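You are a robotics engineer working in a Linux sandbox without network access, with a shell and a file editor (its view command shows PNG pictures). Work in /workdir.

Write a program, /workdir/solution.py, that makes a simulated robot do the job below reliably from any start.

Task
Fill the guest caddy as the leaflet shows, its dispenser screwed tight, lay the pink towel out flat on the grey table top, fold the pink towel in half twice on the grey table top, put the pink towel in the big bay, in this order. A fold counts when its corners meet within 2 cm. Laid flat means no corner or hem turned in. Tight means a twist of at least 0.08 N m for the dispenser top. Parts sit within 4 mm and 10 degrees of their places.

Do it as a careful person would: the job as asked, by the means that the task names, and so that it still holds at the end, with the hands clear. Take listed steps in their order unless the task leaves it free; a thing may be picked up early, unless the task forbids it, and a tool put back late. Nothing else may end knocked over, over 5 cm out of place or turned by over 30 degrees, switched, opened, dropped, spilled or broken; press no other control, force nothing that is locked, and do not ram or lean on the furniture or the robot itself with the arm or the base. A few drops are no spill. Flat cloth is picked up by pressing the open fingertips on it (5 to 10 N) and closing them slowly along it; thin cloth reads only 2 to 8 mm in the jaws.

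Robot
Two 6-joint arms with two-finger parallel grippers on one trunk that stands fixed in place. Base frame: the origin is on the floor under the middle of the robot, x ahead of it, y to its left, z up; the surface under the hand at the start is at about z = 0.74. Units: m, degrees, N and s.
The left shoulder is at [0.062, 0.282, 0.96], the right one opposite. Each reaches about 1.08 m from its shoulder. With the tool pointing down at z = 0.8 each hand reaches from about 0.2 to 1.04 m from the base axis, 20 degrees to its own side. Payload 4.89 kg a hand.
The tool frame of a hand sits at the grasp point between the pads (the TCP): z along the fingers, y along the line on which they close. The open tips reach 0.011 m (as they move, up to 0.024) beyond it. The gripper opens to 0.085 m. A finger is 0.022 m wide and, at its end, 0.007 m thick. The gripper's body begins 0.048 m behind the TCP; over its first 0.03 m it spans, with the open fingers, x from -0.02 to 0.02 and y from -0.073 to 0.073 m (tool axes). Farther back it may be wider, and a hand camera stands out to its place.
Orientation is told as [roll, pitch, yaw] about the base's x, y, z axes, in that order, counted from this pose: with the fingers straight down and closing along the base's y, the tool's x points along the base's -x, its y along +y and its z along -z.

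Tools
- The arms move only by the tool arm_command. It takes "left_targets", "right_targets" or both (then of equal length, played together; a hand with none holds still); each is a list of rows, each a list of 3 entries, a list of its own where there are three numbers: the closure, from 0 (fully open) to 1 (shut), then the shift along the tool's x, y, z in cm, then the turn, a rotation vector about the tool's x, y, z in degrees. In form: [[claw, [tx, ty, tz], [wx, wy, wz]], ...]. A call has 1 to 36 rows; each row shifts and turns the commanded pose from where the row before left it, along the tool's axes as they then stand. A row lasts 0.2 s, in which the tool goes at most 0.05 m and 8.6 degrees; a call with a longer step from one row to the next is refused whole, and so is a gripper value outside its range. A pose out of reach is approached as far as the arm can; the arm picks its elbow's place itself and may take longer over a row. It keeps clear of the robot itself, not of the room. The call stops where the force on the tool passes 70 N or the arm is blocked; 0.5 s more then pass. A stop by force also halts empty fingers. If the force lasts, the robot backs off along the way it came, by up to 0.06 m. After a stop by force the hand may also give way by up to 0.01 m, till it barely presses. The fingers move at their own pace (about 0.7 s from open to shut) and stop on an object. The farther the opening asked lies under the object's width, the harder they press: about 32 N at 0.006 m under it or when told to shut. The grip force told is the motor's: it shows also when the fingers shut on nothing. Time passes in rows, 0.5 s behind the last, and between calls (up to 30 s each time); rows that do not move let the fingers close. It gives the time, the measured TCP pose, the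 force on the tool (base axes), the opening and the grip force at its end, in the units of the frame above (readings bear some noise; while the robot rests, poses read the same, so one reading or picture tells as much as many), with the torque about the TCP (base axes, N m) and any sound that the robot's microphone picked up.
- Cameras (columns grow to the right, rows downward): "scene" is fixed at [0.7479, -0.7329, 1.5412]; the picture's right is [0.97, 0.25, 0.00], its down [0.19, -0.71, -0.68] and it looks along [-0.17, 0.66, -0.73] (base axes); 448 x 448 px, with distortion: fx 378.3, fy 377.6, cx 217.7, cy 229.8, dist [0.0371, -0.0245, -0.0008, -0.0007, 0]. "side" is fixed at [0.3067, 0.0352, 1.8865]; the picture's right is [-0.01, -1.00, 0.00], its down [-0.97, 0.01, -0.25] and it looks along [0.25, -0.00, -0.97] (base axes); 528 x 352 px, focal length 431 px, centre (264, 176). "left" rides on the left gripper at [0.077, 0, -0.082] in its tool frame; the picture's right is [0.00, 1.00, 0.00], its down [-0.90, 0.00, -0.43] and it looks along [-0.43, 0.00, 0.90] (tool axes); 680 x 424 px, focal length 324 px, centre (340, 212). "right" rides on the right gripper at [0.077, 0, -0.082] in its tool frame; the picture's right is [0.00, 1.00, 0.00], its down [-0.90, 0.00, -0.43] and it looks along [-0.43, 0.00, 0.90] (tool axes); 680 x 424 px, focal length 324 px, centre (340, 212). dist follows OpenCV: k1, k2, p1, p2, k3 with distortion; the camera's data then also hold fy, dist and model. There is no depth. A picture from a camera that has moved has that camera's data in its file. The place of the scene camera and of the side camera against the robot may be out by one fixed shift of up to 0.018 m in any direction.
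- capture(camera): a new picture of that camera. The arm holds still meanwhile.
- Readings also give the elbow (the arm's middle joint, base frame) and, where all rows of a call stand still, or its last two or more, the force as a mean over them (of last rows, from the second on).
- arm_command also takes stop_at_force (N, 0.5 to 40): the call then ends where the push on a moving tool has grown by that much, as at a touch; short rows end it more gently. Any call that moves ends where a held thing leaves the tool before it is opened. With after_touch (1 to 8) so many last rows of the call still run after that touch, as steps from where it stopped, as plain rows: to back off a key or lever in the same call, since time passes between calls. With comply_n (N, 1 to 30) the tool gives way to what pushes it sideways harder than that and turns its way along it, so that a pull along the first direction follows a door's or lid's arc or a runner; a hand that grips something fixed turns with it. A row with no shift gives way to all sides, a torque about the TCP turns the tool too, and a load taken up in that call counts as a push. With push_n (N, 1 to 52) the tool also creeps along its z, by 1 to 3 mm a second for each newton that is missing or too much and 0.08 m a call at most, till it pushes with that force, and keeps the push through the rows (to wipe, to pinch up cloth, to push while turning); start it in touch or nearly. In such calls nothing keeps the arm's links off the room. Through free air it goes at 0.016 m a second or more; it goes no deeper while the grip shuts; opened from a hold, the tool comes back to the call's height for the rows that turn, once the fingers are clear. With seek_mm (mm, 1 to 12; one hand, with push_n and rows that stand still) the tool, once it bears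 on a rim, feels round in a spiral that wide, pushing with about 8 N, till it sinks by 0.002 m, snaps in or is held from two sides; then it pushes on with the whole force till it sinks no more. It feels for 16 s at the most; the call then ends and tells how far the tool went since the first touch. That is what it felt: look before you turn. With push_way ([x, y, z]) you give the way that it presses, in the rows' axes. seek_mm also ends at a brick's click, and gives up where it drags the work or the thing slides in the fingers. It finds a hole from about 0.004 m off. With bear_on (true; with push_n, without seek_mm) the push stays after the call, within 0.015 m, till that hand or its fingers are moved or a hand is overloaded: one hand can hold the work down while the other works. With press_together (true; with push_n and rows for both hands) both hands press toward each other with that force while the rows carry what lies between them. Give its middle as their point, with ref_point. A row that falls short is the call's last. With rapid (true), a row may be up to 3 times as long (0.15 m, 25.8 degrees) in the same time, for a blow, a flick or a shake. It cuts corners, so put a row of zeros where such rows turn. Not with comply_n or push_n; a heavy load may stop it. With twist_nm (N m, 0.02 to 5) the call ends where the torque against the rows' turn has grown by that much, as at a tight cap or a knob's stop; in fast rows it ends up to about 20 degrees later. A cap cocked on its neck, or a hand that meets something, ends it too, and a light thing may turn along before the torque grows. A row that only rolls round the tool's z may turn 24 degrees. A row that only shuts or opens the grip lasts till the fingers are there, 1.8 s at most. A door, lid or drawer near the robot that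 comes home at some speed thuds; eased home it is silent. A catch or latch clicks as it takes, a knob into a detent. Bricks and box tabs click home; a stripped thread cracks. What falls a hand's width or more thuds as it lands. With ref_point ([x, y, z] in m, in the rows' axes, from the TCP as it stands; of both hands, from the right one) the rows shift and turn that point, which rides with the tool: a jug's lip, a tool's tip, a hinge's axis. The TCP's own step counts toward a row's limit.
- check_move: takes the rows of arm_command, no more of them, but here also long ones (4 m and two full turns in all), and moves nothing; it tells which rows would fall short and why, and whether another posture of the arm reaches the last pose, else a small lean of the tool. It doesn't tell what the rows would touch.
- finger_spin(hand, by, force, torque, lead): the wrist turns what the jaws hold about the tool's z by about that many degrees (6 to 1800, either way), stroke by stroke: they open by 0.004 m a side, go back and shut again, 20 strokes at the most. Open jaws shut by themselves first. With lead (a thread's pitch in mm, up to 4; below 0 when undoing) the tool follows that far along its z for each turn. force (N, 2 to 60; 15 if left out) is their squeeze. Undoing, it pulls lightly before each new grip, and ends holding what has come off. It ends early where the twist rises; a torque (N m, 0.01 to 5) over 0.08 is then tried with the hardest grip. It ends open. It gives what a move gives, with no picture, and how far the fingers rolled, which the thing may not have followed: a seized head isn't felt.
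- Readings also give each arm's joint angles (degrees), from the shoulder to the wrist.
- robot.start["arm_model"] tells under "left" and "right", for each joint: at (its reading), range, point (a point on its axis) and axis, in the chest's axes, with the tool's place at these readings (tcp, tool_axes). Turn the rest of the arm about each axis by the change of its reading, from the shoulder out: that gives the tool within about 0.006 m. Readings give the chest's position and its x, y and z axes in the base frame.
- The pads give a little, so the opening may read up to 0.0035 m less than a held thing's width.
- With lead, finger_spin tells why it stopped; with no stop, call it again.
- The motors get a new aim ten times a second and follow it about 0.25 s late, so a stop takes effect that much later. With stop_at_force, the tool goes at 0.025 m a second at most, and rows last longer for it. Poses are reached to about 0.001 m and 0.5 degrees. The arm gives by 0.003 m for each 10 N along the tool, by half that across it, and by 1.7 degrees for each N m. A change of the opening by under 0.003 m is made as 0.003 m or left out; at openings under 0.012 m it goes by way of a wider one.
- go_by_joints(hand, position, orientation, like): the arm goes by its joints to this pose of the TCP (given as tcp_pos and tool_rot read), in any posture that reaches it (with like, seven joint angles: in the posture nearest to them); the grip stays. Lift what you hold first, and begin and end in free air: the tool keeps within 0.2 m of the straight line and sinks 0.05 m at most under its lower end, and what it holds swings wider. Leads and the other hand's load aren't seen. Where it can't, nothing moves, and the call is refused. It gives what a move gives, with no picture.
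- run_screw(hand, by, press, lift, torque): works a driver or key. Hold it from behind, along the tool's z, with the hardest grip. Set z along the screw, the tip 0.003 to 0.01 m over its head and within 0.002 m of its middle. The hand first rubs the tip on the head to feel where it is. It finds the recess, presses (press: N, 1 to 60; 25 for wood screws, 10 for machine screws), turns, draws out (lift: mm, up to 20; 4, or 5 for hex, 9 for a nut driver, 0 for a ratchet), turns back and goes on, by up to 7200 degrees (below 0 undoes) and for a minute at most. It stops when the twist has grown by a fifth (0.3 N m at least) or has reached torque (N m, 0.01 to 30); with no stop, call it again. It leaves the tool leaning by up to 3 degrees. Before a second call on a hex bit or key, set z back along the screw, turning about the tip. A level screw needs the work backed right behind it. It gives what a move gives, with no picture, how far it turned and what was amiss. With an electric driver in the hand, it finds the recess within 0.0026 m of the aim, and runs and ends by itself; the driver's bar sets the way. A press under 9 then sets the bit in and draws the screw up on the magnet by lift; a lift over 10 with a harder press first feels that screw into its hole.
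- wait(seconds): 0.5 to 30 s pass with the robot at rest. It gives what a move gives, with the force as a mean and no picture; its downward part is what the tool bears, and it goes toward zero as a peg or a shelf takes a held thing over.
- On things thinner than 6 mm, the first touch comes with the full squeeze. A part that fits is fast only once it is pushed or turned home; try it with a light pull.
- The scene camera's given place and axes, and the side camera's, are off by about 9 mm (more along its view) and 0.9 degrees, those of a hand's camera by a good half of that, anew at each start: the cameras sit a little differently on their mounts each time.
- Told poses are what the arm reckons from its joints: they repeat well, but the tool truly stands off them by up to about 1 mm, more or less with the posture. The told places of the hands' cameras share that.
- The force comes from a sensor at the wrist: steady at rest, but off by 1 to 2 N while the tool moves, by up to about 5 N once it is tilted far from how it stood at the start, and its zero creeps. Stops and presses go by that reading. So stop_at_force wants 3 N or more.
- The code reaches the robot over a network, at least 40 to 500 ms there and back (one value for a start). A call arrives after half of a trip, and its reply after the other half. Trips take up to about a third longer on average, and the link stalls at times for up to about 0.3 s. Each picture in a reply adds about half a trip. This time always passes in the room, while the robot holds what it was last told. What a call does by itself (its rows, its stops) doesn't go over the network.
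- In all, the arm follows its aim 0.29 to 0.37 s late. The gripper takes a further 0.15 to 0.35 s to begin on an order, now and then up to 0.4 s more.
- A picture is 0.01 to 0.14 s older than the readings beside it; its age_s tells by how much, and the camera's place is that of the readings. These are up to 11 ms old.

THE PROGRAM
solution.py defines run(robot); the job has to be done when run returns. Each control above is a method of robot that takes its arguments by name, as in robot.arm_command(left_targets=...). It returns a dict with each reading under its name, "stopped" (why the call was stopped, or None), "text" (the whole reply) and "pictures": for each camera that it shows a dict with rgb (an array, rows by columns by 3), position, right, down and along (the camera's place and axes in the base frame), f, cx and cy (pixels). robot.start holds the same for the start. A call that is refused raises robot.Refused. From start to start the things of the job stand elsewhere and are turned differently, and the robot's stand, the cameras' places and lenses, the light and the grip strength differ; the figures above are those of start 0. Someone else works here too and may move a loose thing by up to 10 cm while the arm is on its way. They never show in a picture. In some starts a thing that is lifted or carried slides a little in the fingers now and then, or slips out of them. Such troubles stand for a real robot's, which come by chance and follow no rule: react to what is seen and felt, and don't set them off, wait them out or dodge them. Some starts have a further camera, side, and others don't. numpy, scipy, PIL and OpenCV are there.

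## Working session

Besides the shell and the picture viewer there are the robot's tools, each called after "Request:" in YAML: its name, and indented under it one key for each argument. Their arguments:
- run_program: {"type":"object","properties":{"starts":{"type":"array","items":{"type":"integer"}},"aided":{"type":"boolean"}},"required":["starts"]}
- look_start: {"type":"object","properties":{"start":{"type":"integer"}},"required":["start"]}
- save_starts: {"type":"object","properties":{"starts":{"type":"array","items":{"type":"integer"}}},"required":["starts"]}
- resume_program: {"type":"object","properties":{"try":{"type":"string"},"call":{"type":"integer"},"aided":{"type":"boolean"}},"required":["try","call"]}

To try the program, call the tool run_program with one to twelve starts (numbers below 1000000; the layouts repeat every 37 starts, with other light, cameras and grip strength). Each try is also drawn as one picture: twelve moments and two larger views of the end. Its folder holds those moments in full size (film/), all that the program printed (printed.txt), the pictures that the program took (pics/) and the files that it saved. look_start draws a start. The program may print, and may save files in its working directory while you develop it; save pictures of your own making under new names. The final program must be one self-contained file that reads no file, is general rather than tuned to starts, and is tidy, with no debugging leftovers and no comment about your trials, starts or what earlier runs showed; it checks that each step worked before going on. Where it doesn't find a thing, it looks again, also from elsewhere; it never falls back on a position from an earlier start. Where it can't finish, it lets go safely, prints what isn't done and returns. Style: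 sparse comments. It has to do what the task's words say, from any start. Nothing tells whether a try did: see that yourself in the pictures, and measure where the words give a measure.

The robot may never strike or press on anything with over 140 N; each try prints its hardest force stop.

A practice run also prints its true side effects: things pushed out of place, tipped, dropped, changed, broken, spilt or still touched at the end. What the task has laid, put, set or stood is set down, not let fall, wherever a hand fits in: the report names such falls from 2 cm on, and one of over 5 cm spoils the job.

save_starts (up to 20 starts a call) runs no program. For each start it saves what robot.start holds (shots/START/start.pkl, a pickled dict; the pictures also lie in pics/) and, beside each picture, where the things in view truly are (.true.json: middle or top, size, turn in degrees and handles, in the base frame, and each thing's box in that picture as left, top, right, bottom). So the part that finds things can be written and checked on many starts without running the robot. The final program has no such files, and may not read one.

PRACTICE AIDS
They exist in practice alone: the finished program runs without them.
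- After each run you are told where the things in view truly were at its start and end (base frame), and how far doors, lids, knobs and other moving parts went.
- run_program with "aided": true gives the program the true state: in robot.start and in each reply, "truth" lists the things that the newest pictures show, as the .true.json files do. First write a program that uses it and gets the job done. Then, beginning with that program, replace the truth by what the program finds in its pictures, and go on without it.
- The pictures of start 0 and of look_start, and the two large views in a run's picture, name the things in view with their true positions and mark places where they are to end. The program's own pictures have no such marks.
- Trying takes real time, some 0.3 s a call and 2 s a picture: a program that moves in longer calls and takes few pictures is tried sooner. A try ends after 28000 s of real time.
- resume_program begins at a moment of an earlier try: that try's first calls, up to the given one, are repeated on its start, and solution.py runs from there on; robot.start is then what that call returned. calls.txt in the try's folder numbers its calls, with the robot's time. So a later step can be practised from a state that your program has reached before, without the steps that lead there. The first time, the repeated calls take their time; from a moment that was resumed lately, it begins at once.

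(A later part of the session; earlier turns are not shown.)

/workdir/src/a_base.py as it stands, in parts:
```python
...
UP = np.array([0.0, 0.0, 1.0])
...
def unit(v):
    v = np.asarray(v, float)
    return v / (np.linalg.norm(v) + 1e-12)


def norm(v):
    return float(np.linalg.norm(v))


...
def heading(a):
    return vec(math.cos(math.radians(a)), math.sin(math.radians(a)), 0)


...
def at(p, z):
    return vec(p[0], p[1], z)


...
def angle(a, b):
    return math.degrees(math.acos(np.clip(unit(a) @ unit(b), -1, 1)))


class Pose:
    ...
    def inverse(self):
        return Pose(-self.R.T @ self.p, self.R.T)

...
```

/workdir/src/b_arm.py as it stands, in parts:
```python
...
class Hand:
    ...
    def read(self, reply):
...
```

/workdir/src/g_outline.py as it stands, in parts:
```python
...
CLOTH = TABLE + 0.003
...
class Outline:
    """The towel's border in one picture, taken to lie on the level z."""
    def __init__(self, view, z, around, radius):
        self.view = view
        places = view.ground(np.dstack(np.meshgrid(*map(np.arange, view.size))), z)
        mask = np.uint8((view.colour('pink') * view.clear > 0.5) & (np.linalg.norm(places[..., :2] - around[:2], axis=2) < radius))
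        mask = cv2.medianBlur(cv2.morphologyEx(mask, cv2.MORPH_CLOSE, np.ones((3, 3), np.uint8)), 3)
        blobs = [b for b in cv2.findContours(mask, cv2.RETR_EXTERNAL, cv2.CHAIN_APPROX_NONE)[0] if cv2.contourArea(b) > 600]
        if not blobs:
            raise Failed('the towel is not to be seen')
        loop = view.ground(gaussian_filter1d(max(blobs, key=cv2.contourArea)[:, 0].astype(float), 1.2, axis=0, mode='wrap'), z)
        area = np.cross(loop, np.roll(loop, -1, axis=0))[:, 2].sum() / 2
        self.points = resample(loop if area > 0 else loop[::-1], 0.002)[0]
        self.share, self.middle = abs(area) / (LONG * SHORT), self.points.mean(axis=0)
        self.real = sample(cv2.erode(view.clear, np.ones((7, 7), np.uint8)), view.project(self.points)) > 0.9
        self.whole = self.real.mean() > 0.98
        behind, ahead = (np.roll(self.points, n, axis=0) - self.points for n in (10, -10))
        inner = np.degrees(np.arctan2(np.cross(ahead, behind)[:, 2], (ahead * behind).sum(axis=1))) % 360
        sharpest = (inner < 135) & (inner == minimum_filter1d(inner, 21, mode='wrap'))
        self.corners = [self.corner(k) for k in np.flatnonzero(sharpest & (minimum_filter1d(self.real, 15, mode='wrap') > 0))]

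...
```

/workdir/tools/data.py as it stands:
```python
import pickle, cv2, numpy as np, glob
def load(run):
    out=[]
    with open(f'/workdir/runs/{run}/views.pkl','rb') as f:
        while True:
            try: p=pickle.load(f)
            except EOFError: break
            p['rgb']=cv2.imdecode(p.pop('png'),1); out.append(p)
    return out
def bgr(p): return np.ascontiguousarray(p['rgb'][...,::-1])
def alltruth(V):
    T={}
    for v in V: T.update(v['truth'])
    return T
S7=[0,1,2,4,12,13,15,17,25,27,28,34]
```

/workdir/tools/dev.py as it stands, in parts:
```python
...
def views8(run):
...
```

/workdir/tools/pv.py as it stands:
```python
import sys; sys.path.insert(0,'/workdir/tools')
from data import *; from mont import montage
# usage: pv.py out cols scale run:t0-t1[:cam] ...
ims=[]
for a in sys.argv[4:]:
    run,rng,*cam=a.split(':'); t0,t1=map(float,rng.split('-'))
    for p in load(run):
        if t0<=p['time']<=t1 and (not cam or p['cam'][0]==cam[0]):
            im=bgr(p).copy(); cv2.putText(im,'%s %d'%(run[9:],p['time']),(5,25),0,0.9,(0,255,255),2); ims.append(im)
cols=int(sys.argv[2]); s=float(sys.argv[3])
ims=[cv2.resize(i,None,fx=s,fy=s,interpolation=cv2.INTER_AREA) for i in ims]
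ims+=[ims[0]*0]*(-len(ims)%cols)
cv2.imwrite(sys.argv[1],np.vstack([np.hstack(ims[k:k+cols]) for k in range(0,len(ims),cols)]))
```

View /workdir/v/a.png

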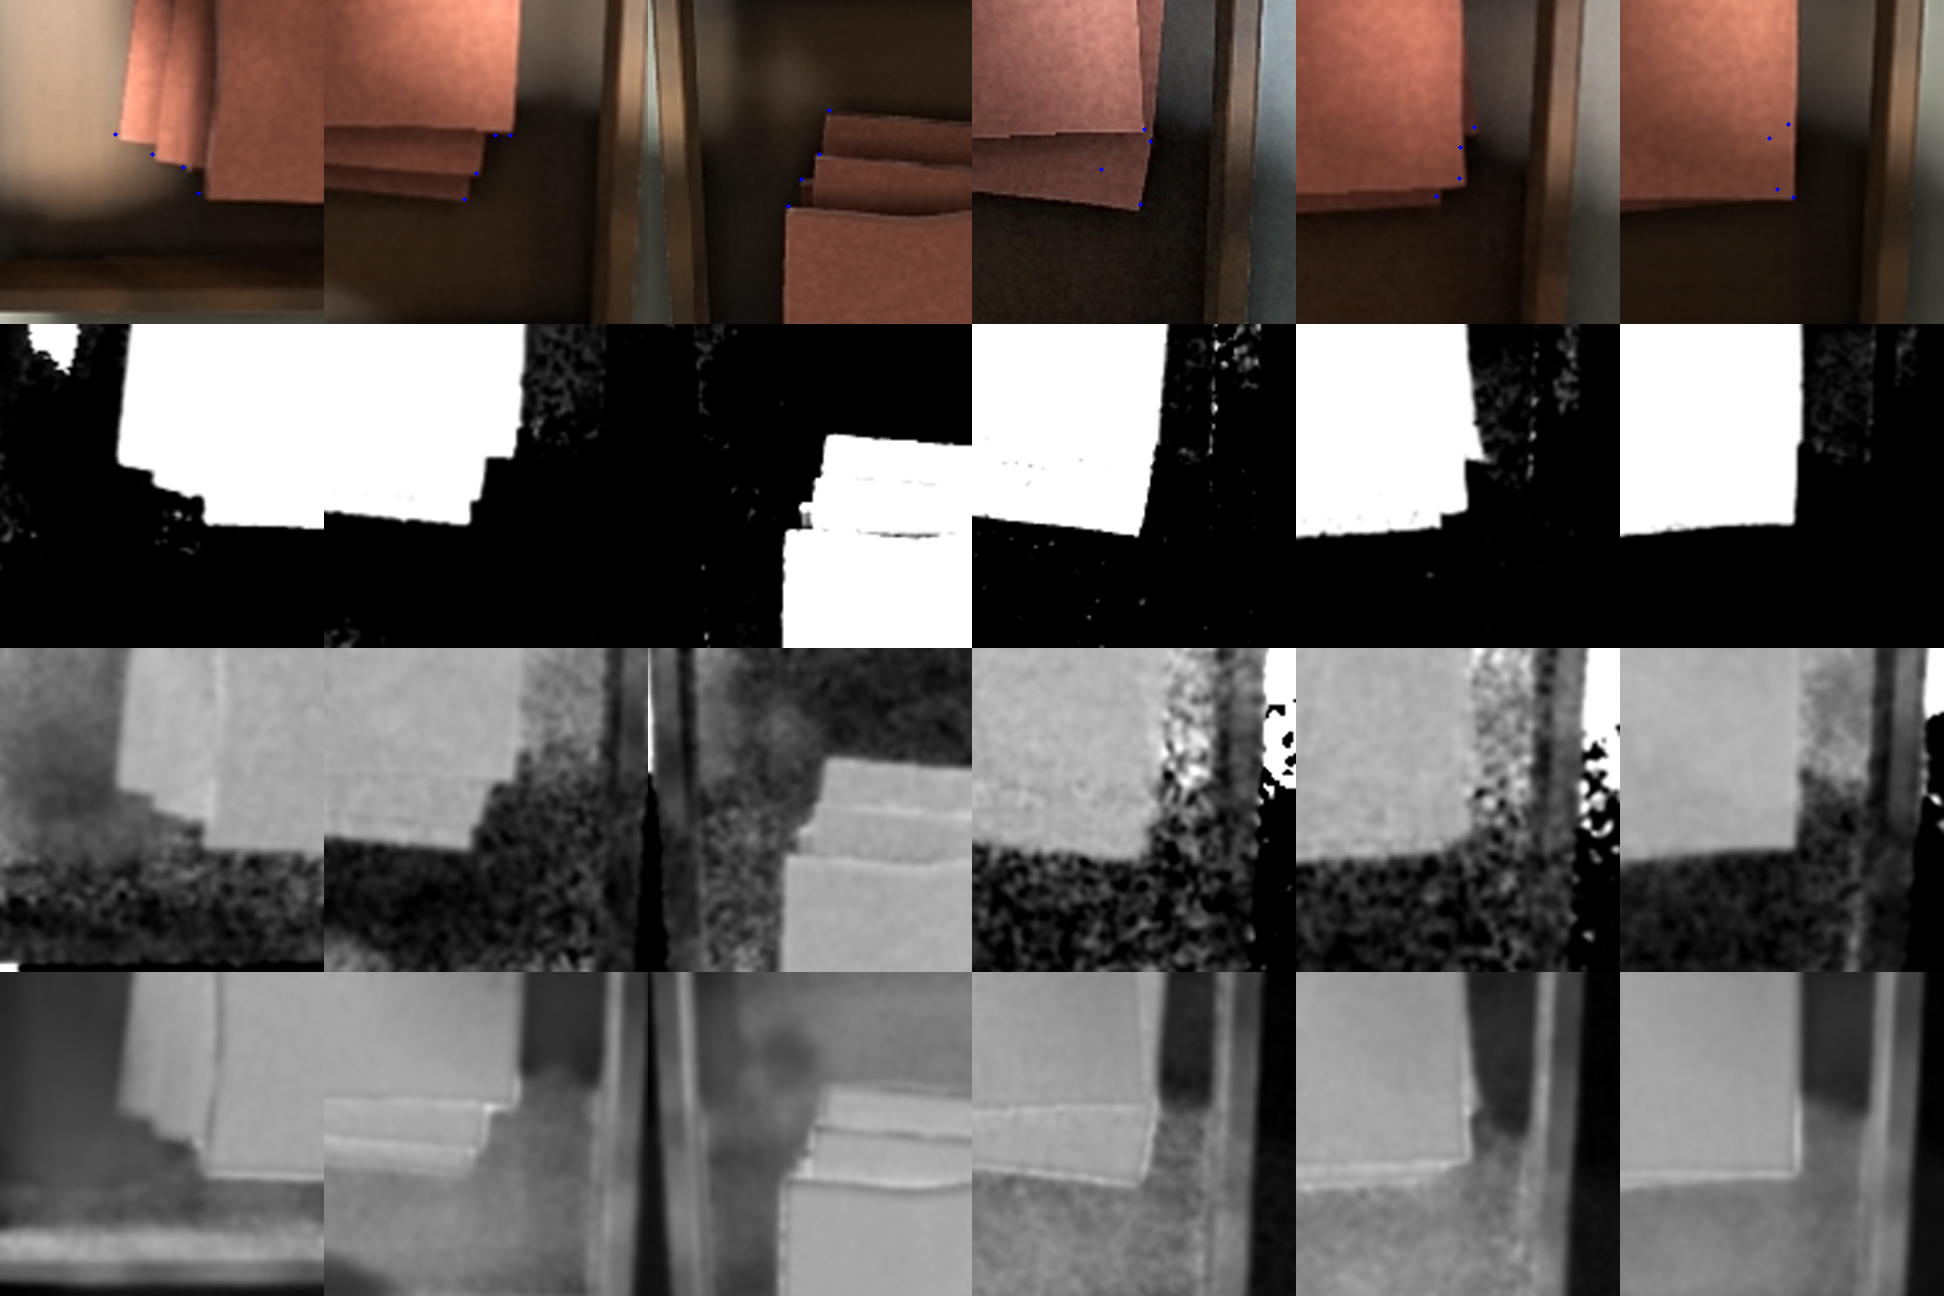

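```bash
cd /workdir; python - <<'E'
def sub(f,a,b):
    s=open(f).read(); assert s.count(a)==1,(f,a,s.count(a)); open(f,'w').write(s.replace(a,b))
sub('src/g_outline.py',"mask = cv2.medianBlur(cv2.morphologyEx(mask, cv2.MORPH_CLOSE, np.ones((3, 3), np.uint8)), 3)","mask = cv2.morphologyEx(cv2.medianBlur(mask, 3), cv2.MORPH_CLOSE, np.ones((3, 3), np.uint8))")
E
cd tools; cat > t9.py <<'E'
from dev import *
import glob as _g
E=[]
for run in sys.argv[1:]:
  for d in sorted(_g.glob(f'runs/{run}_start*')):
    Vs=views8(d[5:])
    for v in Vs:
        t=v.raw['truth'].get('pink towel')
        if not t: continue
        c=np.array(t['own_corners']); D=np.linalg.norm((c[:,None]-c[None])[...,:2],axis=2); m=c.mean(0)
        if D.max()>0.07 or c[:,2].max()>0.785 or not 0.4<unit(v.eye-m)[2]<0.85 or norm(v.eye-m)>0.33 or v.eye[1]<m[1]+0.1 or c[:,2].min()>0.7465: continue
        corner=Pose(at(m,CLOTH))
        o=Outline(v,CLOTH,m,0.2); P=corner.inverse()(o.points[o.real]); P=P[np.linalg.norm(P[:,:2],axis=1)<0.07]; c=corner.inverse()(c[np.argsort(c[:,2])])
        B=[P[(P@heading(a)).argmax()] for a in (75,65,55)]
        print(d[5:],v.tag,'el %.0f'%angle(v.eye-m,UP),*[((b-c[0])[:2]*1000).round(0) for b in B],'z %.0f'%(c[0,2]*1000),'others',((c[1:]-c[0])[:,:2]*1000).round(0).tolist())
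        E.append([(b-c[0])[:2]*1000 for b in B])
print(np.median(E,axis=0),np.std(E,axis=0))
E
python t9.py 027 028
```

```text
027_start107 16 el 54 [-15.  10.] [-13.   9.] [-1.  0.] z 0 others [[-13.0, 10.0], [-23.0, 13.0], [-27.0, 14.0]]
027_start107 18 el 55 [-3.  1.] [-3.  1.] [-3.  1.] z 0 others [[-12.0, 2.0], [-35.0, 15.0], [-34.0, 15.0]]
027_start128 14 el 54 [-2.  1.] [-0.  0.] [-0.  0.] z 0 others [[8.0, -9.0], [14.0, -14.0], [-26.0, 4.0]]
027_start128 16 el 54 [-1.  2.] [-1.  2.] [-1.  2.] z 0 others [[5.0, -7.0], [8.0, -20.0], [-17.0, -6.0]]
027_start16 16 el 53 [-3.  1.] [-3.  1.] [10. -6.] z 0 others [[11.0, -4.0], [16.0, -9.0], [-3.0, 2.0]]
027_start16 18 el 54 [-3. -0.] [-3. -0.] [-1. -1.] z 0 others [[7.0, -2.0], [10.0, -4.0], [-9.0, 4.0]]
027_start165 16 el 55 [-15.   7.] [-15.   7.] [-0. -0.] z 0 others [[-16.0, 8.0], [6.0, -4.0], [-7.0, 8.0]]
027_start165 18 el 56 [-4.  2.] [0. 0.] [0. 0.] z 0 others [[6.0, -10.0], [7.0, -14.0], [-6.0, 1.0]]
027_start17 16 el 55 [-2.  3.] [-0.  3.] [14. -6.] z 0 others [[16.0, -7.0], [19.0, -11.0], [5.0, 1.0]]
027_start17 18 el 54 [-2.  2.] [-2.  2.] [ 24. -11.] z 0 others [[26.0, -12.0], [29.0, -16.0], [13.0, -5.0]]
027_start33 15 el 55 [-2. -1.] [-2. -1.] [-2. -1.] z 0 others [[10.0, -5.0], [16.0, -11.0], [-8.0, 2.0]]
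027_start33 17 el 56 [-22.   6.] [-3. -0.] [-2. -1.] z 0 others [[-20.0, 12.0], [-18.0, 6.0], [-38.0, 16.0]]
027_start54 20 el 55 [-6.  2.] [-6.  2.] [-1. -1.] z 0 others [[-6.0, 6.0], [-4.0, -4.0], [-54.0, 12.0]]
027_start70 14 el 54 [-15.   8.] [-15.   8.] [-1. -0.] z 0 others [[-13.0, 8.0], [4.0, 1.0], [-25.0, 13.0]]
027_start70 16 el 55 [-7.  2.] [-4.  0.] [-2. -1.] z 0 others [[0.0, -2.0], [-7.0, 3.0], [-29.0, 14.0]]
027_start90 14 el 54 [-4.  2.] [-4.  2.] [-3.  1.] z 0 others [[12.0, -6.0], [17.0, -13.0], [0.0, -1.0]]
027_start90 16 el 55 [-2.  1.] [-2.  1.] [-2.  1.] z 0 others [[1.0, 1.0], [6.0, -9.0], [-11.0, 1.0]]
028_start0 57 el 54 [-1.  1.] [-1.  1.] [12. -7.] z 0 others [[12.0, -7.0], [19.0, -7.0], [-1.0, 1.0]]
028_start0 60 el 54 [-21.  11.] [-21.  11.] [ 0. -0.] z 0 others [[-19.0, 10.0], [8.0, -7.0], [-8.0, 0.0]]
028_start0 63 el 54 [-6.  3.] [-2.  1.] [-0.  0.] z 0 others [[10.0, -6.0], [15.0, -12.0], [-2.0, 0.0]]
028_start14 56 el 55 [-2. -1.] [-0. -2.] [-0. -2.] z 0 others [[15.0, -9.0], [21.0, -13.0], [7.0, -3.0]]
028_start14 59 el 55 [-4.  1.] [-4.  1.] [-2. -0.] z 0 others [[0.0, 2.0], [3.0, -1.0], [-11.0, 9.0]]
028_start15 59 el 53 [-19.  14.] [-19.  14.] [-1.  1.] z 0 others [[-17.0, 11.0], [6.0, -5.0], [-12.0, 8.0]]
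028_start15 62 el 54 [-3.  2.] [-3.  2.] [-1.  1.] z 0 others [[2.0, -2.0], [10.0, -7.0], [-6.0, 3.0]]
028_start15 65 el 53 [-3.  2.] [-1.  1.] [-1.  1.] z 0 others [[-27.0, 11.0], [-10.0, 6.0], [-26.0, 12.0]]
028_start17 70 el 54 [-1.  1.] [-1.  1.] [-1.  1.] z 0 others [[-14.0, -9.0], [5.0, 1.0], [-15.0, 1.0]]
028_start21 55 el 54 [-3.  2.] [-3.  2.] [11. -7.] z 0 others [[12.0, -4.0], [16.0, -5.0], [-1.0, 1.0]]
028_start21 58 el 55 [-2.  3.] [-2.  3.] [-2.  3.] z 0 others [[5.0, 1.0], [9.0, 7.0], [-4.0, 14.0]]
028_start5 57 el 55 [-2.  3.] [-2.  3.] [-1.  2.] z 0 others [[9.0, 0.0], [15.0, -7.0], [-14.0, 10.0]]
[[-2.62249394  1.9359782 ]
 [-2.5519241   1.48103014]
 [-0.79140493 -0.01960862]] [[6.3551468  3.53538479]
 [5.7985952  3.61768098]
 [6.20914086 3.25565092]]
```

```bash
cd /workdir; for r in 021 022 023 024 025 026; do echo == $r; for d in runs/${r}_start*; do head -1 $d/log.txt | cut -c1-330; done | awk 'NR==1||NR==4||NR==8||NR==12'; done; python tools/tq3.py 026 17 54 91 128 165 202 16 53 90 33 70 107 | grep -v "f1 hang" | cut -c1-125
```

```text
== 021
   0 107 {'limit': 215, 'open': 0.05, 'low': 0.02, 'f1': {'open': 0.048, 'short': 0.0, 'arch': 0.95, 'high': 0.022}, 'f2': {'open': 0.06, 'short': 0.0, 'arch': 0.92, 'high': 0.026}, 'f3': {'open': 0.055, 'edge': 0.012}}
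   0 165 {'limit': 215, 'open': 0.044, 'low': 0.008, 'f1': {'open': 0.042, 'short': 0.0, 'arch': 0.84, 'high': 0.009}, 'f2': {'open': 0.052, 'short': 0.0, 'arch': 0.8, 'high': 0.012}, 'f3': {'open': 0.055, 'edge': 0.004}}
   0 53 {'limit': 215, 'open': 0.05, 'low': 0.02, 'f1': {'open': 0.048, 'short': 0.0, 'arch': 0.95, 'high': 0.022}, 'f2': {'open': 0.06, 'short': 0.0, 'arch': 0.92, 'high': 0.026}, 'f3': {'open': 0.055, 'edge': 0.012}}
   0 91 {'limit': 215, 'open': 0.044, 'low': 0.02, 'f1': {'open': 0.048, 'short': 0.0, 'arch': 0.84, 'high': 0.009}, 'f2': {'open': 0.06, 'short': 0.0, 'arch': 0.8, 'high': 0.012}, 'f3': {'open': 0.055, 'edge': 0.004}}
== 022
   0 107 {'limit': 170, 'open': 0.044, 'press': 4, 'f1': {'mode': 'drape', 'open': 0.05, 'short': 0.0, 'arch': 0.84, 'high': 0.006, 'press': 6, 'bias': 0.0, 'drag': 0.035, 'low': 0.007}, 'f2': {'mode': 'mid', 'open': 0.062, 'short': 0.0, 'arch': 0.8, 'high': 0.012, 'press': 6, 'bias': 0.0, 'drag': 0.04, 'low': 0.019}, 'f3': {'op
   0 165 {'limit': 170, 'open': 0.044, 'press': 0, 'f1': {'mode': 'mid', 'open': 0.05, 'short': 0.0, 'arch': 0.84, 'high': 0.006, 'press': 3, 'bias': 0.0, 'drag': 0.01, 'low': 0.013}, 'f2': {'mode': 'drape', 'open': 0.062, 'short': 0.0, 'arch': 0.8, 'high': 0.012, 'press': 3, 'bias': 0.0, 'drag': 0.01, 'low': 0.011}, 'f3': {'ope
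   0 53 {'limit': 170, 'open': 0.044, 'press': 4, 'f1': {'mode': 'mid', 'open': 0.042, 'short': 0.0, 'arch': 0.84, 'high': 0.006, 'press': 6, 'bias': 0.0, 'drag': 0.035, 'low': 0.013}, 'f2': {'mode': 'drape', 'open': 0.052, 'short': 0.0, 'arch': 0.8, 'high': 0.012, 'press': 6, 'bias': 0.0, 'drag': 0.04, 'low': 0.011}, 'f3': {'op
   0 91 {'limit': 170, 'open': 0.044, 'press': 0, 'f1': {'mode': 'drape', 'open': 0.042, 'short': 0.0, 'arch': 0.84, 'high': 0.006, 'press': 3, 'bias': 0.0, 'drag': 0.01, 'low': 0.007}, 'f2': {'mode': 'mid', 'open': 0.052, 'short': 0.0, 'arch': 0.8, 'high': 0.012, 'press': 3, 'bias': 0.0, 'drag': 0.01, 'low': 0.019}, 'f3': {'ope
== 023
   0 107 {'limit': 185, 'open': 0.044, 'press': 4, 'taut': 0.005, 'f1': {'open': 0.05, 'bias': 0.0035, 'drag': 0.06, 'low': 0.007}, 'f2': {'open': 0.06, 'bias': 0.005, 'drag': 0.05, 'low': 0.014}, 'f3': {'open': 0.06, 'edge': 0.004, 'in': 0.03, 'low': 0.022}}
   0 165 {'limit': 185, 'open': 0.044, 'press': 0, 'taut': 0.0, 'f1': {'open': 0.042, 'bias': 0.0035, 'drag': 0.06, 'low': 0.007}, 'f2': {'open': 0.05, 'bias': 0.005, 'drag': 0.05, 'low': 0.01}, 'f3': {'open': 0.05, 'edge': 0.004, 'in': 0.02, 'low': 0.022}}
   0 53 {'limit': 185, 'open': 0.044, 'press': 4, 'taut': 0.005, 'f1': {'open': 0.05, 'bias': 0.0035, 'drag': 0.03, 'low': 0.007}, 'f2': {'open': 0.06, 'bias': 0.005, 'drag': 0.025, 'low': 0.014}, 'f3': {'open': 0.06, 'edge': 0.004, 'in': 0.03, 'low': 0.022}}
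   0 91 {'limit': 185, 'open': 0.044, 'press': 0, 'taut': 0.0, 'f1': {'open': 0.05, 'bias': 0.0035, 'drag': 0.03, 'low': 0.007}, 'f2': {'open': 0.06, 'bias': 0.005, 'drag': 0.025, 'low': 0.01}, 'f3': {'open': 0.06, 'edge': 0.004, 'in': 0.02, 'low': 0.022}}
== 024
   0 107 {'limit': 215, 'open': 0.044, 'press': 4, 'taut': -0.003, 'f1': {'open': 0.046, 'bias': 0.0075, 'drag': 0.04, 'low': 0.007, 'aside': (0.018, -0.018), 'far': 0.46}, 'f2': {'open': 0.06, 'bias': 0.008, 'drag': 0.05, 'low': 0.026, 'aside': (0.022, -0.028), 'far': 0.36}, 'f3': {'open': 0.065, 'edge': 0.004, 'in': 0.022, 'lo
   0 165 {'limit': 215, 'open': 0.044, 'press': 0, 'taut': 0.0, 'f1': {'open': 0.046, 'bias': 0.0075, 'drag': 0.04, 'low': 0.007, 'aside': (0.018, -0.018), 'far': 0.46}, 'f2': {'open': 0.05, 'bias': 0.008, 'drag': 0.05, 'low': 0.012, 'aside': (0.022, -0.028), 'far': 0.36}, 'f3': {'open': 0.065, 'edge': 0.004, 'in': 0.022, 'low':
   0 53 {'limit': 215, 'open': 0.044, 'press': 4, 'taut': -0.003, 'f1': {'open': 0.046, 'bias': 0.0075, 'drag': 0.04, 'low': 0.007, 'aside': (0.018, -0.018), 'far': 0.46}, 'f2': {'open': 0.06, 'bias': 0.008, 'drag': 0.05, 'low': 0.026, 'aside': (0.022, -0.028), 'far': 0.36}, 'f3': {'open': 0.055, 'edge': 0.004, 'in': 0.022, 'low
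   0 91 {'limit': 215, 'open': 0.044, 'press': 0, 'taut': 0.0, 'f1': {'open': 0.046, 'bias': 0.0075, 'drag': 0.04, 'low': 0.007, 'aside': (0.018, -0.018), 'far': 0.46}, 'f2': {'open': 0.06, 'bias': 0.008, 'drag': 0.05, 'low': 0.012, 'aside': (0.022, -0.028), 'far': 0.36}, 'f3': {'open': 0.055, 'edge': 0.004, 'in': 0.022, 'low': 
== 025
   0 107 {'limit': 215, 'open': 0.044, 'press': 0, 'taut': -0.002, 'push': 16, 'f1': {'open': 0.047, 'bias': 0.001, 'drag': 0.04, 'low': 0.009, 'recline': 40, 'aside': (0.018, -0.018), 'far': 0.46}, 'f2': {'open': 0.05, 'bias': 0.004, 'drag': 0.05, 'low': 0.02, 'recline': 45, 'aside': (0.022, -0.028), 'far': 0.36}, 'f3': {'open'
   0 165 {'limit': 215, 'open': 0.044, 'press': 0, 'taut': -0.002, 'push': 10, 'f1': {'open': 0.047, 'bias': 0.001, 'drag': 0.04, 'low': 0.004, 'recline': 0, 'aside': (0.018, -0.018), 'far': 0.46}, 'f2': {'open': 0.05, 'bias': 0.004, 'drag': 0.05, 'low': 0.016, 'recline': 55, 'aside': (0.022, -0.028), 'far': 0.36}, 'f3': {'open'
   0 53 {'limit': 215, 'open': 0.044, 'press': 0, 'taut': -0.002, 'push': 16, 'f1': {'open': 0.047, 'bias': 0.001, 'drag': 0.04, 'low': 0.009, 'recline': 40, 'aside': (0.018, -0.018), 'far': 0.46}, 'f2': {'open': 0.05, 'bias': 0.004, 'drag': 0.05, 'low': 0.016, 'recline': 55, 'aside': (0.022, -0.028), 'far': 0.36}, 'f3': {'open'
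   0 91 {'limit': 215, 'open': 0.044, 'press': 0, 'taut': -0.002, 'push': 10, 'f1': {'open': 0.047, 'bias': 0.001, 'drag': 0.04, 'low': 0.004, 'recline': 0, 'aside': (0.018, -0.018), 'far': 0.46}, 'f2': {'open': 0.05, 'bias': 0.004, 'drag': 0.05, 'low': 0.02, 'recline': 45, 'aside': (0.022, -0.028), 'far': 0.36}, 'f3': {'open': 
== 026
   0 107 {'limit': 190, 'open': 0.044, 'press': 0, 'taut': -0.002, 'f1': {'open': 0.047, 'bias': 0.001, 'drag': 0.04, 'low': 0.004, 'aside': (0.018, -0.018), 'far': 0.46, 'stroke': 0}, 'f2': {'open': 0.05, 'bias': 0.006, 'drag': 0.05, 'low': 0.016, 'aside': (0.022, -0.028), 'far': 0.36}, 'sq': [{'tilt': 22, 'open': 0.065, 'edge'
   0 165 {'limit': 190, 'open': 0.044, 'press': 0, 'taut': -0.002, 'f1': {'open': 0.047, 'bias': 0.001, 'drag': 0.04, 'low': 0.004, 'aside': (0.018, -0.018), 'far': 0.46, 'stroke': 7}, 'f2': {'open': 0.05, 'bias': 0.004, 'drag': 0.05, 'low': 0.016, 'aside': (0.022, -0.028), 'far': 0.36}, 'sq': [{'tilt': 22, 'open': 0.065, 'edge'
   0 53 {'limit': 190, 'open': 0.044, 'press': 0, 'taut': -0.002, 'f1': {'open': 0.047, 'bias': 0.001, 'drag': 0.04, 'low': 0.004, 'aside': (0.018, -0.018), 'far': 0.46, 'stroke': 7}, 'f2': {'open': 0.05, 'bias': 0.006, 'drag': 0.05, 'low': 0.008, 'aside': (0.022, -0.028), 'far': 0.36}, 'sq': [{'tilt': 32, 'open': 0.065, 'edge':
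   0 91 {'limit': 190, 'open': 0.044, 'press': 0, 'taut': -0.002, 'f1': {'open': 0.047, 'bias': 0.001, 'drag': 0.04, 'low': 0.004, 'aside': (0.018, -0.018), 'far': 0.46, 'stroke': 0}, 'f2': {'open': 0.05, 'bias': 0.004, 'drag': 0.05, 'low': 0.008, 'aside': (0.022, -0.028), 'far': 0.36}, 'sq': [{'tilt': 22, 'open': 0.078, 'edge':
17   [] recess [] thin 0
       gaps [9.7, 8.0]    hang -12   3  -7  res (-32, 17) (  5,  3) ( -3, 11) sum  40 adj 36 max 39
       gaps [10.7, 11.1]  hang  -5  -3 -14  res (-12, 18) (  2,  6) ( -3, 13) sum  17 adj 21 max 21
       gaps [9.7, 10.7]   hang  -6 -17 -36  res (-13, 19) ( -8, 12) (-21, 25) sum  26 adj 23 max 32
       gaps [9.2, 10.7]   hang  -2 -18 -38  res ( -7, 19) (-10, 13) (-24, 21) sum  21 adj 20 max 31
54   [] recess [] thin 0
       gaps [4.3, 7.9]    hang -30   0 -27  res ( 18, 74) ( 95,-29) ( 40, 61) sum  37 adj 105 max 128
       gaps [6.5, 10.1]   hang -70   3 -70  res (-31,113) ( 67,-31) ( -7,104) sum 105 adj 153 max 174
       gaps [9.1, 11.3]   hang -59   8 -71  res (-53,128) ( 32,-16) (-47,126) sum 132 adj 162 max 167
       gaps [7.7, 7.7]    hang -95   0 -105  res (-90,143) (  3,-43) (-95,132) sum 188 adj 200 max 207
91   [] recess [] thin 0
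128  [] recess [] thin 0
       gaps [6.0, 8.7]    hang -24   2 -27  res (-35, 24) (  8,  1) (-16, 22) sum  59 adj 42 max 48
       gaps [13.6, 12.4]  hang -16  -1 -31  res (-23, 18) (  2,  3) (-20, 20) sum  45 adj 29 max 29
       gaps [12.4, 10.8]  hang -22   1 -21  res (-29, 20) (  7, -5) ( -9,  7) sum  45 adj 35 max 43
       gaps [9.7, 12.0]   hang  10  -5 -27  res (  0,  6) (  3,-11) (-12, -1) sum  15 adj 18 max 18
165  [] recess [] thin 0
       gaps [8.7, 6.7]    hang  -8  -4 -14  res (-20, 15) (  4,  0) ( -3, 12) sum  27 adj 25 max 28
       gaps [8.4, 9.2]    hang  -4  -6 -27  res (-12, 13) (  9, -3) ( -6, 16) sum  27 adj 24 max 26
       gaps [11.2, 10.9]  hang  -4  -3 -21  res (-12, 18) (  3,  0) (-11, 21) sum  26 adj 25 max 25
       gaps [8.7, 13.2]   hang  12  -9 -26  res (  3,  8) (  0,  6) ( -9, 22) sum   6 adj 18 max 23
202  [] recess [] thin 0
       gaps [6.4, 8.0]    hang -24   2 -23  res ( 15, 79) (103,-20) ( 31, 66) sum  57 adj 112 max 132
       gaps [6.4, 13.2]   hang -57   7 -63  res (  9,112) ( 84, -1) ( 15,105) sum  60 adj 126 max 135
       gaps [6.8, 6.0]    hang -75  -1 -87  res (-35,156) ( 50,-26) (-30,155) sum 115 adj 197 max 200
       gaps [7.6, 10.4]   hang -57   7 -54  res (-98,198) (  5, -9) (-48,196) sum 151 adj 220 max 231
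16   [] recess [] thin 0
       gaps [8.7, 8.4]    hang  -9   3 -16  res (-25, 10) (  5,  2) (-15, 15) sum  45 adj 26 max 31
       gaps [9.1, 10.6]   hang   1  -5 -27  res ( -8,  7) (  2,  5) (-13, 17) sum  23 adj 19 max 21
       gaps [13.3, 12.9]  hang  -6   0 -21  res (-15, 16) (  5,  3) (-10, 15) sum  30 adj 21 max 23
       gaps [9.1, 9.9]    hang   9  -3 -24  res ( -3,  4) (  2, -2) (-10,  8) sum  15 adj 15 max 15
53   [] recess [] thin 0
       gaps [9.4, 8.6]    hang -10  -3 -21  res (-25, 13) (  2, -2) (-16, 11) sum  43 adj 28 max 30
       gaps [9.7, 10.1]   hang  -8  -2 -26  res (-21, 12) (  4, -5) (-12,  8) sum  37 adj 24 max 30
       gaps [10.1, 12.1]  hang -16  -4 -25  res (-20, 13) (  2, -4) (-14,  6) sum  36 adj 23 max 27
       gaps [9.0, 8.6]    hang   8  -7 -30  res (  0,  5) (  5, -6) (-10,  3) sum  15 adj 17 max 17
90   [] recess [] thin 0
       gaps [9.2, 8.5]    hang  -7   1 -17  res (-19,  8) (  3, -1) ( -8,  8) sum  30 adj 20 max 23
       gaps [15.6, 9.9]   hang -13  -4 -22  res (-24, 15) (  4,  0) ( -9, 10) sum  37 adj 28 max 31
       gaps [9.2, 9.9]    hang   3  -1 -22  res ( -2,  4) (  5, -5) (-10,  6) sum  17 adj 18 max 18
       gaps [9.2, 8.8]    hang  10  -5 -29  res ( -1,  3) (  4,-12) (-10, -4) sum  15 adj 16 max 16
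33   [] recess [] thin 0
       gaps [4.8, 7.7]    hang -27  -2 -33  res ( 59,122) (133, 52) ( 62,119) sum  12 adj 142 max 142
70   [] recess [] thin 0
       gaps [10.0, 8.8]   hang  -6   5 -10  res (-20, 12) (  5,  2) ( -9, 11) sum  34 adj 23 max 26
       gaps [12.8, 11.2]  hang   8   0 -23  res ( -4,  4) (  5,  0) (-11,  9) sum  20 adj 18 max 18
       gaps [17.2, 12.8]  hang  22  -2 -24  res ( 12, -3) (  3,  2) (-14, 14) sum   5 adj 31 max 31
       gaps [12.4, 14.9]  hang  41  -8 -34  res ( 32,-12) (  1,  2) (-13, 11) sum -18 adj 50 max 50
107  [] recess [] thin 0
       gaps [9.4, 8.2]    hang  -9   2 -14  res (-23,  7) (  6,  1) ( -6,  8) sum  35 adj 24 max 29
       gaps [9.7, 10.5]   hang -11  -2 -22  res (-19, 11) (  3, -3) (-12,  4) sum  34 adj 21 max 26
       gaps [9.4, 8.6]    hang   7  -3 -25  res ( -9,  2) (  7,-10) (-10, -2) sum  26 adj 18 max 20
       gaps [10.5, 11.3]  hang  18  -5 -27  res ( 16,  3) (  5, -9) (-10, -5) sum  -1 adj 27 max 27
```

```bash
cd /workdir; for s in 17 165 16 53 90 70 107 128; do echo $s $(head -1 runs/026_start$s/log.txt | sed "s/.*'sq'//" | tr -d "' " | cut -c1-330); done; grep -n "def square" -A16 old/src_12/i_fold.py 2>/dev/null | cut -c1-200; ls old
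```

```text
17 :[{tilt:22,open:0.065,edge:0.004,low:0.02,drag:0.035},{tilt:32,open:0.065,edge:0.004,low:0.02,drag:0.035}],f3:{open:0.05,edge:0.004,in:0.022,low:0.026,tilt:22}}
165 :[{tilt:22,open:0.065,edge:0.014,low:0.02,drag:0.035},{tilt:22,open:0.065,edge:0.004,low:0.01,drag:0.035}],f3:{open:0.065,edge:0.004,in:0.022,low:0.026,tilt:22}}
16 :[{tilt:22,open:0.065,edge:0.004,low:0.02,drag:0.035},{tilt:22,open:0.078,edge:0.004,low:0.02,drag:0.035}],f3:{open:0.05,edge:0.004,in:0.022,low:0.026,tilt:22}}
53 :[{tilt:32,open:0.065,edge:0.004,low:0.02,drag:0.035},{tilt:10,open:0.065,edge:0.004,low:0.02,drag:0.035}],f3:{open:0.05,edge:0.004,in:0.022,low:0.026,tilt:22}}
90 :[{tilt:22,open:0.078,edge:0.004,low:0.02,drag:0.035},{tilt:22,open:0.065,edge:0.014,low:0.02,drag:0.035}],f3:{open:0.05,edge:0.004,in:0.022,low:0.026,tilt:22}}
70 :[{tilt:22,open:0.065,edge:0.014,low:0.02,drag:0.035},{tilt:22,open:0.065,edge:0.004,low:0.02,drag:0.035}],f3:{open:0.065,edge:0.004,in:0.022,low:0.026,tilt:22}}
107 :[{tilt:22,open:0.065,edge:0.004,low:0.01,drag:0.035},{tilt:32,open:0.065,edge:0.004,low:0.02,drag:0.035}],f3:{open:0.065,edge:0.004,in:0.022,low:0.026,tilt:22}}
128 :[{tilt:10,open:0.065,edge:0.004,low:0.02,drag:0.035},{tilt:22,open:0.065,edge:0.014,low:0.02,drag:0.035}],f3:{open:0.065,edge:0.004,in:0.022,low:0.026,tilt:22}}
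109:    def square(self, packet, foot):
110-        """Lift the packet by its back and lay it down again, which draws its lowest layer forward."""
111-        ends, way, deep, hang = self.spine(packet, 0.065)
112-        self.relay(ends, way, deep, foot, AWAY, hang, 0.035, 0.02, 0, -0.004 * way, 0.065, 4, SCOOP)
113-
114-    def stow(self, packet, opening):
115-        """Lift the packet by its back, turn it, and draw it over the caddy's wall into the bay."""
116-        room, (ends, way, deep, hang) = self.room, self.spine(packet, opening)
117-        turned, middle, wall = -room.caddy.R[:, 1], sum(ends) / 2 + deep * way, room.caddy(0, -0.1335, 0)
118-        high, above, turn = (hang + 0.035) * UP, wall + 0.06 * turned, wrap(bearing(turned) - bearing(way))
119-        lifting = [(middle + d * way + z, way, 0) for d, z in ((0, 0.03 * UP), (0.02, 0.07 * UP), (0.04, high))]
120-        lifting += [((1 - t) * (middle + 0.04 * way) + t * above + high, rz(t * turn) @ way, 0) for t in (0.33, 0.67, 1)]
121-        path = ((-0.03, hang + 0.014), (0.015, hang + 0.012), (0.55 * hang, 0.02 + 0.65 * hang), (hang, 0.045),
122-                (hang + 0.018, 0.032), (hang + 0.022, 0.026))
123-        self.shift(ends, way, lifting, [(wall - d * turned + z * UP, turned, 0) for d, z in path], -0.004 * way, opening, 4, SCOOP)
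124-
125-    def is_stowed(self):
src_1
src_10
src_11
src_12
src_13
src_14
src_2
src_3
src_4
src_5
src_6
src_7
src_8
src_9
```

```bash
cd /workdir/tools; python - <<'E'
from data import *
import glob
for s in (5,0,14,15,21,17,33):
    last=None; out=[]
    for p in load(f'028_start{s}'):
        t=p['truth'].get('guest caddy')
        if t:
            c=np.array(t['centre'][:2])
            if last is None or np.linalg.norm(c-last)>0.0019: out.append('%d:%s/%.0f'%(p['time'],c.round(3).tolist(),t['yaw'])); last=c
    print(s,*out)
E
grep -n "zone\|nudge" ../runs/028_start{5,9}/log.txt | cut -c1-200; tail -5 ../runs/026_start70/calls.txt | cut -c1-200; cat ../src/x_state.py
```

```text
5 2:[0.545, 0.23]/-90 30:[0.545, 0.264]/-90 705:[0.545, 0.278]/-92
0 1:[0.495, 0.18]/-90 30:[0.496, 0.213]/-90
14 2:[0.395, 0.18]/-90 35:[0.394, 0.214]/-90
15 1:[0.595, 0.23]/-90 30:[0.595, 0.264]/-90
21 2:[0.495, 0.18]/-90 36:[0.495, 0.213]/-90
17 2:[0.495, 0.18]/-90 31:[0.495, 0.213]/-90
33 2:[0.595, 0.23]/-90 29:[0.595, 0.263]/-90
../runs/028_start5/log.txt:17:  26 nudge l [0.544,0.297,0.766] yaw 90 F [-1.5,-4.5,0.3] gap 85.3 
../runs/028_start5/log.txt:205: 375 nudge r [0.544,-0.335,0.755] yaw 90 F [-0.3,4.2,0.9] gap 85.3 
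../runs/028_start5/log.txt:206: 375 zone 0.365 0.745 -0.346 0.123 [0.555,-0.111,0.74] 0.032
../runs/028_start9/log.txt:17:  25 nudge l [0.395,0.247,0.766] yaw 90 F [-0.2,-4.1,1.4] gap 85.1 
../runs/028_start9/log.txt:223: 398 nudge r [0.395,-0.384,0.755] yaw 90 F [0.1,3.8,1.6] gap 85.1 
../runs/028_start9/log.txt:224: 398 zone 0.215 0.551 -0.395 0.074 [0.371,-0.161,0.74] 0.031
120 282.7 s capture
121 285.3 s arm_command
122 290.4 s arm_command
123 293.3 s arm_command
124 293.4 s capture

STATE = {'start': {'stopped': None, 'time_s': 0.0, 'left_tcp_pos': [0.6085, 0.3669, 1.0385], 'left_tool_rot': [0.0, -0.1, 0.0], 'left_ft_force': [0.0, 0.0, 0.0], 'left_torque': [0.0, 0.0, 0.0], 'left_finger_gap': 0.085, 'left_finger_force': 0.1, 'left_joint angles': [-8.6, 7.5, 0.0, 97.4, 105.0, 90.0, -8.6], 'left_elbow': [0.1158, 0.4211, 1.3809], 'right_tcp_pos': [0.543, -0.1369, 1.0778], 'right_tool_rot': [0.0, 0.0, 0.0], 'right_ft_force': [0.0, 0.0, 0.0], 'right_torque': [0.0, 0.0, 0.0], 'right_finger_gap': 0.085, 'right_finger_force': 0.0, 'right_joint angles': [16.5, 7.7, 0.0, 91.4, 99.0, 90.0, 16.5], 'right_elbow': [0.1119, -0.3969, 1.3811], 'chest position': [-0.0, -0.0001, 0.9601], 'chest axes': [[1.0, 0.0, 0.0], [0.0, 1.0, 0.0], [0.0, 0.0, 1.0]], 'arm_model': {'left': {'at': [-8.56, 7.49, 0.0, 97.41, 104.97, 89.95, -8.6], 'range': [[-170.0, 170.0], [-95.0, 112.0], [0.0, 0.0], [2.0, 164.0], [-66.0, 273.0], [-170.0, 170.0], [-175.0, 175.0]], 'point': [[0.06, 0.42, 0.0], [0.0806, 0.2835, 0.0], [0.0806, 0.2835, 0.0], [0.1158, 0.4213, 0.4214], [0.4904, 0.4777, 0.3206], [0.5093, 0.3521, 0.3206], [0.6083, 0.367, 0.2207]], 'axis': [[0.0, 0.0, -1.0], [-0.1489, 0.9889, 0.0], [0.0, 0.0, 0.0], [-0.1489, 0.9889, 0.0], [0.1489, -0.9889, 0.0], [0.9889, 0.1489, 0.0012], [-0.0013, 0.0006, 1.0]],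 'slides': [False, False, False, False, False, False, False], 'tcp': [0.6085, 0.3669, 0.0786], 'tool_axes': [[-1.0, 0.0007, -0.0013], [0.0007, 1.0, -0.0006], [0.0013, -0.0006, -1.0]]}, 'right': {'at': [16.54, 7.65, 0.0, 91.36, 99.02, 90.02, 16.51], 'range': [[-170.0, 170.0], [-95.0, 112.0], [0.0, 0.0], [2.0, 164.0], [-66.0, 273.0], [-170.0, 170.0], [-175.0, 175.0]], 'point': [[0.06, -0.42, 0.0], [0.0207, -0.2877, 0.0], [0.0207, -0.2877, 0.0], [0.1123, -0.3972, 0.4212], [0.4834, -0.2869, 0.3598], [0.4472, -0.1652, 0.3598], [0.5431, -0.1367, 0.2598]], 'axis': [[0.0, 0.0, 1.0], [-0.2847, 0.9586, 0.0], [0.0, 0.0, 0.0], [-0.2847, 0.9586, 0.0], [0.2847, -0.9586, 0.0], [-0.9586, -0.2847, -0.0002], [0.0003, -0.0003, -1.0]], 'slides': [False, False, False, False, False, False, False], 'tcp': [0.5432, -0.1368, 0.1178], 'tool_axes': [[-1.0, -0.0006, -0.0003], [-0.0006, 1.0, -0.0003], [0.0003, -0.0003, -1.0]]}}}, 'fix': {'left': [[-0.00307655302251869, 0.0023529033386837416, 2.3002846116265997e-05], [[0.9999587213745901, 0.0006785763783225719, -0.009060633586771638], [-0.0007308862434784769, 0.9999830790989408, -0.005771249526801129], [0.00905656403908489, 0.005777633589999539, 0.9999422971341424]], [-0.02, -0.03]], 'right': [[-0.00235024756327114, 0.0026891589456160864, -0.0018398127396798386], [[0.9999509172745672, -0.0074151543857029385, -0.006571036994873442], [0.007473149323862638, 0.999932950709539, 0.008845683947437635], [0.006505004299387996, -0.008894356117836465, 0.9999392858310518]], [-0.03, -0.04]]}, 'parts': {'caddy': [[0.5951819454534977, 0.22967057692953946, 0.7399999899663203], [[0.999997636369217, 0.002174225374513143, -7.368501925514312e-09], [-0.002174225374513389, 0.9999976363692165, -3.356141594309686e-08], [7.295514426948647e-09, 3.3577357400159535e-08, 0.9999999999999994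]]], 'board': [[0.6076766235496895, -0.4401685257732532, 0.7399999922918515], [[0.999997636369217, 0.002174225374513143, -7.368501925514312e-09], [-0.002174225374513389, 0.9999976363692165, -3.356141594309686e-08], [7.295514426948647e-09, 3.3577357400159535e-08, 0.9999999999999994]]], 'leaflet': [[0.8125385464979247, -0.06628853287594558, 0.74], [[0.9781476007338057, -0.20791169081775934, 0.0], [0.20791169081775934, 0.9781476007338057, 0.0], [0.0, 0.0, 1.0]]]}}
class Proxy:
    def __init__(self, robot): self.robot, self.start = robot, STATE['start']
    def __getattr__(self, k): return getattr(self.robot, k)
def revive(robot):
    job = Whole(Proxy(robot))
    job.body.call('wait', seconds=0.5)
    for h in (job.left, job.right):
        p, R, grey = STATE['fix'][h.side]
        h.mount.update(fix=Pose(p, np.array(R)), known=True)
        if grey is not None: h.mount['grey'] = np.array(grey)
        h.claw = claw_for(h.gap) if h.gap > 0.012 else 1.0
    for n, (p, R) in STATE['parts'].items():
        q = Pose(p, np.array(R))
        if n in ('caddy', 'board', 'leaflet'): setattr(job.room, n, q)
        else: job.room.parts[n] = q
    return job
```

```bash
cd /workdir; tail -42 runs/028_start5/log.txt | grep -v "Tp\|  T " | cut -c1-190; cat tools/revive.py; python tools/pv.py v/a.png 4 0.6 028_start5:605-800
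```

```text
 602 carry r off [-0.1  0.1  0.5] yaw 90 F [1.2,0.6,0.9] gap 12.0 
 611 pic 59 r
 611   O [0.578,-0.073] -3.1 [0.156,0.222] area 0.276 whole  [0.5,-0.179]:1.8 [0.634,-0.18]:0.8 [0.505,0.034]:0.6
 614 pic 60 r
 614   O [0.579,-0.07] -3.2 [0.157,0.223] area 0.279 whole  [0.501,-0.177]:1.6 [0.637,-0.181]:1.4 [0.507,0.038]:1.0
 625 pinch 44 c-1 l off [ -0.6 -21.8   3.7] yaw -4 F [0.4,2.4,6.6] gap 8.3 
 625   at l [522.8,-14.8,751.1]
 628 carry l off [ 4.2 -0.7 -3.6] yaw -45 F [0.8,0.8,-0.5] gap 6.0 
 632 carry l off [-0.2 -0.7 -0.9] yaw -45 F [0.4,0.3,-1.3] gap 6.0 
 635 pic 61 r
 635 FAILED the towel is not to be seen
 644 carry l off [0.5 0.2 0.8] yaw -45 F [-0.3,-0.7,0.9] gap 6.0 
 650 pic 62 r
 650   O [0.537,-0.05] -4.8 [0.202,0.232] area 0.333 whole  [0.428,-0.129]:1.2 [0.628,-0.157]:0.9 [0.487,0.071]:0.9
 662 pinch 44 c-1 l off [ -2.4 -21.5  -2.1] yaw -9 F [1.2,3.0,7.9] gap 8.1 
 662   at l [497.6,16.9,745.3]
 666 carry l off [-1.  -0.  -3.1] yaw -45 F [0.9,0.8,-1.6] gap 6.0 
 670 carry l off [ 1.4 -0.6 -0.8] yaw -45 F [-0.2,0.6,-1.7] gap 6.0 
 673 pic 63 r
 673   O [0.545,0.058] 1.4 [0.172,0.259] area 0.311 cut  [0.459,-0.015]:0.5 [0.546,-0.073]:0.5 [0.635,-0.037]:1.6
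 673 last 0.352
 673 trailing [0.546,-0.073,0.743] 0.487 0.352
 682 pinch 44 c0 r off [-5.7 20.5 -3.1] yaw 19 F [1.6,-1.2,7.1] gap 4.7 
 682   at r [547.6,-17.7,744.4]
 685 carry l off [0.9 0.2 0. ] yaw -45 F [0.2,0.6,-0.9] gap 6.0 
 685 carry r off [-0.3  1.6 -1.4] yaw 45 F [0.0,0.3,-0.3] gap 4.7 
 685 diagonal 0.393 -1.000
 692 carry l off [-0.1  0.5 -0.6] yaw -0 F [-0.4,-1.1,-1.3] gap 5.2 
 692 carry r off [0.6 1.  0.1] yaw 0 F [-0.1,2.2,-0.2] gap 4.7 
 692 edge length 0.393 [0, 0]
 700 carry l off [ 2.1 -0.7  1.3] yaw -0 F [1.9,-1.9,3.6] gap 5.2 
 700 carry r off [-0.9  1.9  0.8] yaw -0 F [0.2,2.4,-0.2] gap 4.7 
 706 pic 64 r
 706   O [0.479,-0.084] 23.9 [0.281,0.427] area 0.754 whole  [0.432,-0.329]:0.7 [0.693,-0.222]:0.8 [0.506,0.157]:2.4
# usage: revive.py RUNDIR [TAG] -> src/x_state.py : start data, mounts and room as they were at picture TAG
import sys,pickle,base64,zlib,re,numpy as np
run=sys.argv[1]; tag=int(sys.argv[2]) if len(sys.argv)>2 else 999
s=int(re.findall(r'start(\d+)',run)[0]); import os
st=pickle.load(open(f'runs/{run}/start.pkl' if os.path.exists(f'runs/{run}/start.pkl') else f'shots/{s}/start.pkl','rb'))
st={k:v for k,v in st.items() if k not in('pictures','truth','text')}
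V=[];f=open(f'runs/{run}/views.pkl','rb')
while True:
    try: V.append(pickle.load(f))
    except EOFError: break
L=lambda x: x.tolist() if isinstance(x,np.ndarray) else [L(y) for y in x] if isinstance(x,(list,tuple)) else {k:L(v) for k,v in x.items()} if isinstance(x,dict) else float(x) if isinstance(x,np.floating) else x
fix={v['cam']:v['fix'] for v in V}
parts=[v for v in V if v['tag']<=tag][-1]['parts']
open('src/x_state.py','w').write('\nSTATE = '+repr(L(dict(start=st,fix=fix,parts=parts)))+'''
class Proxy:
    def __init__(self, robot): self.robot, self.start = robot, STATE['start']
    def __getattr__(self, k): return getattr(self.robot, k)
def revive(robot):
    job = Whole(Proxy(robot))
    job.body.call('wait', seconds=0.5)
    for h in (job.left, job.right):
        p, R, grey = STATE['fix'][h.side]
        h.mount.update(fix=Pose(p, np.array(R)), known=True)
        if grey is not None: h.mount['grey'] = np.array(grey)
        h.claw = claw_for(h.gap) if h.gap > 0.012 else 1.0
    for n, (p, R) in STATE['parts'].items():
        q = Pose(p, np.array(R))
        if n in ('caddy', 'board', 'leaflet'): setattr(job.room, n, q)
        else: job.room.parts[n] = q
    return job
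''')
```

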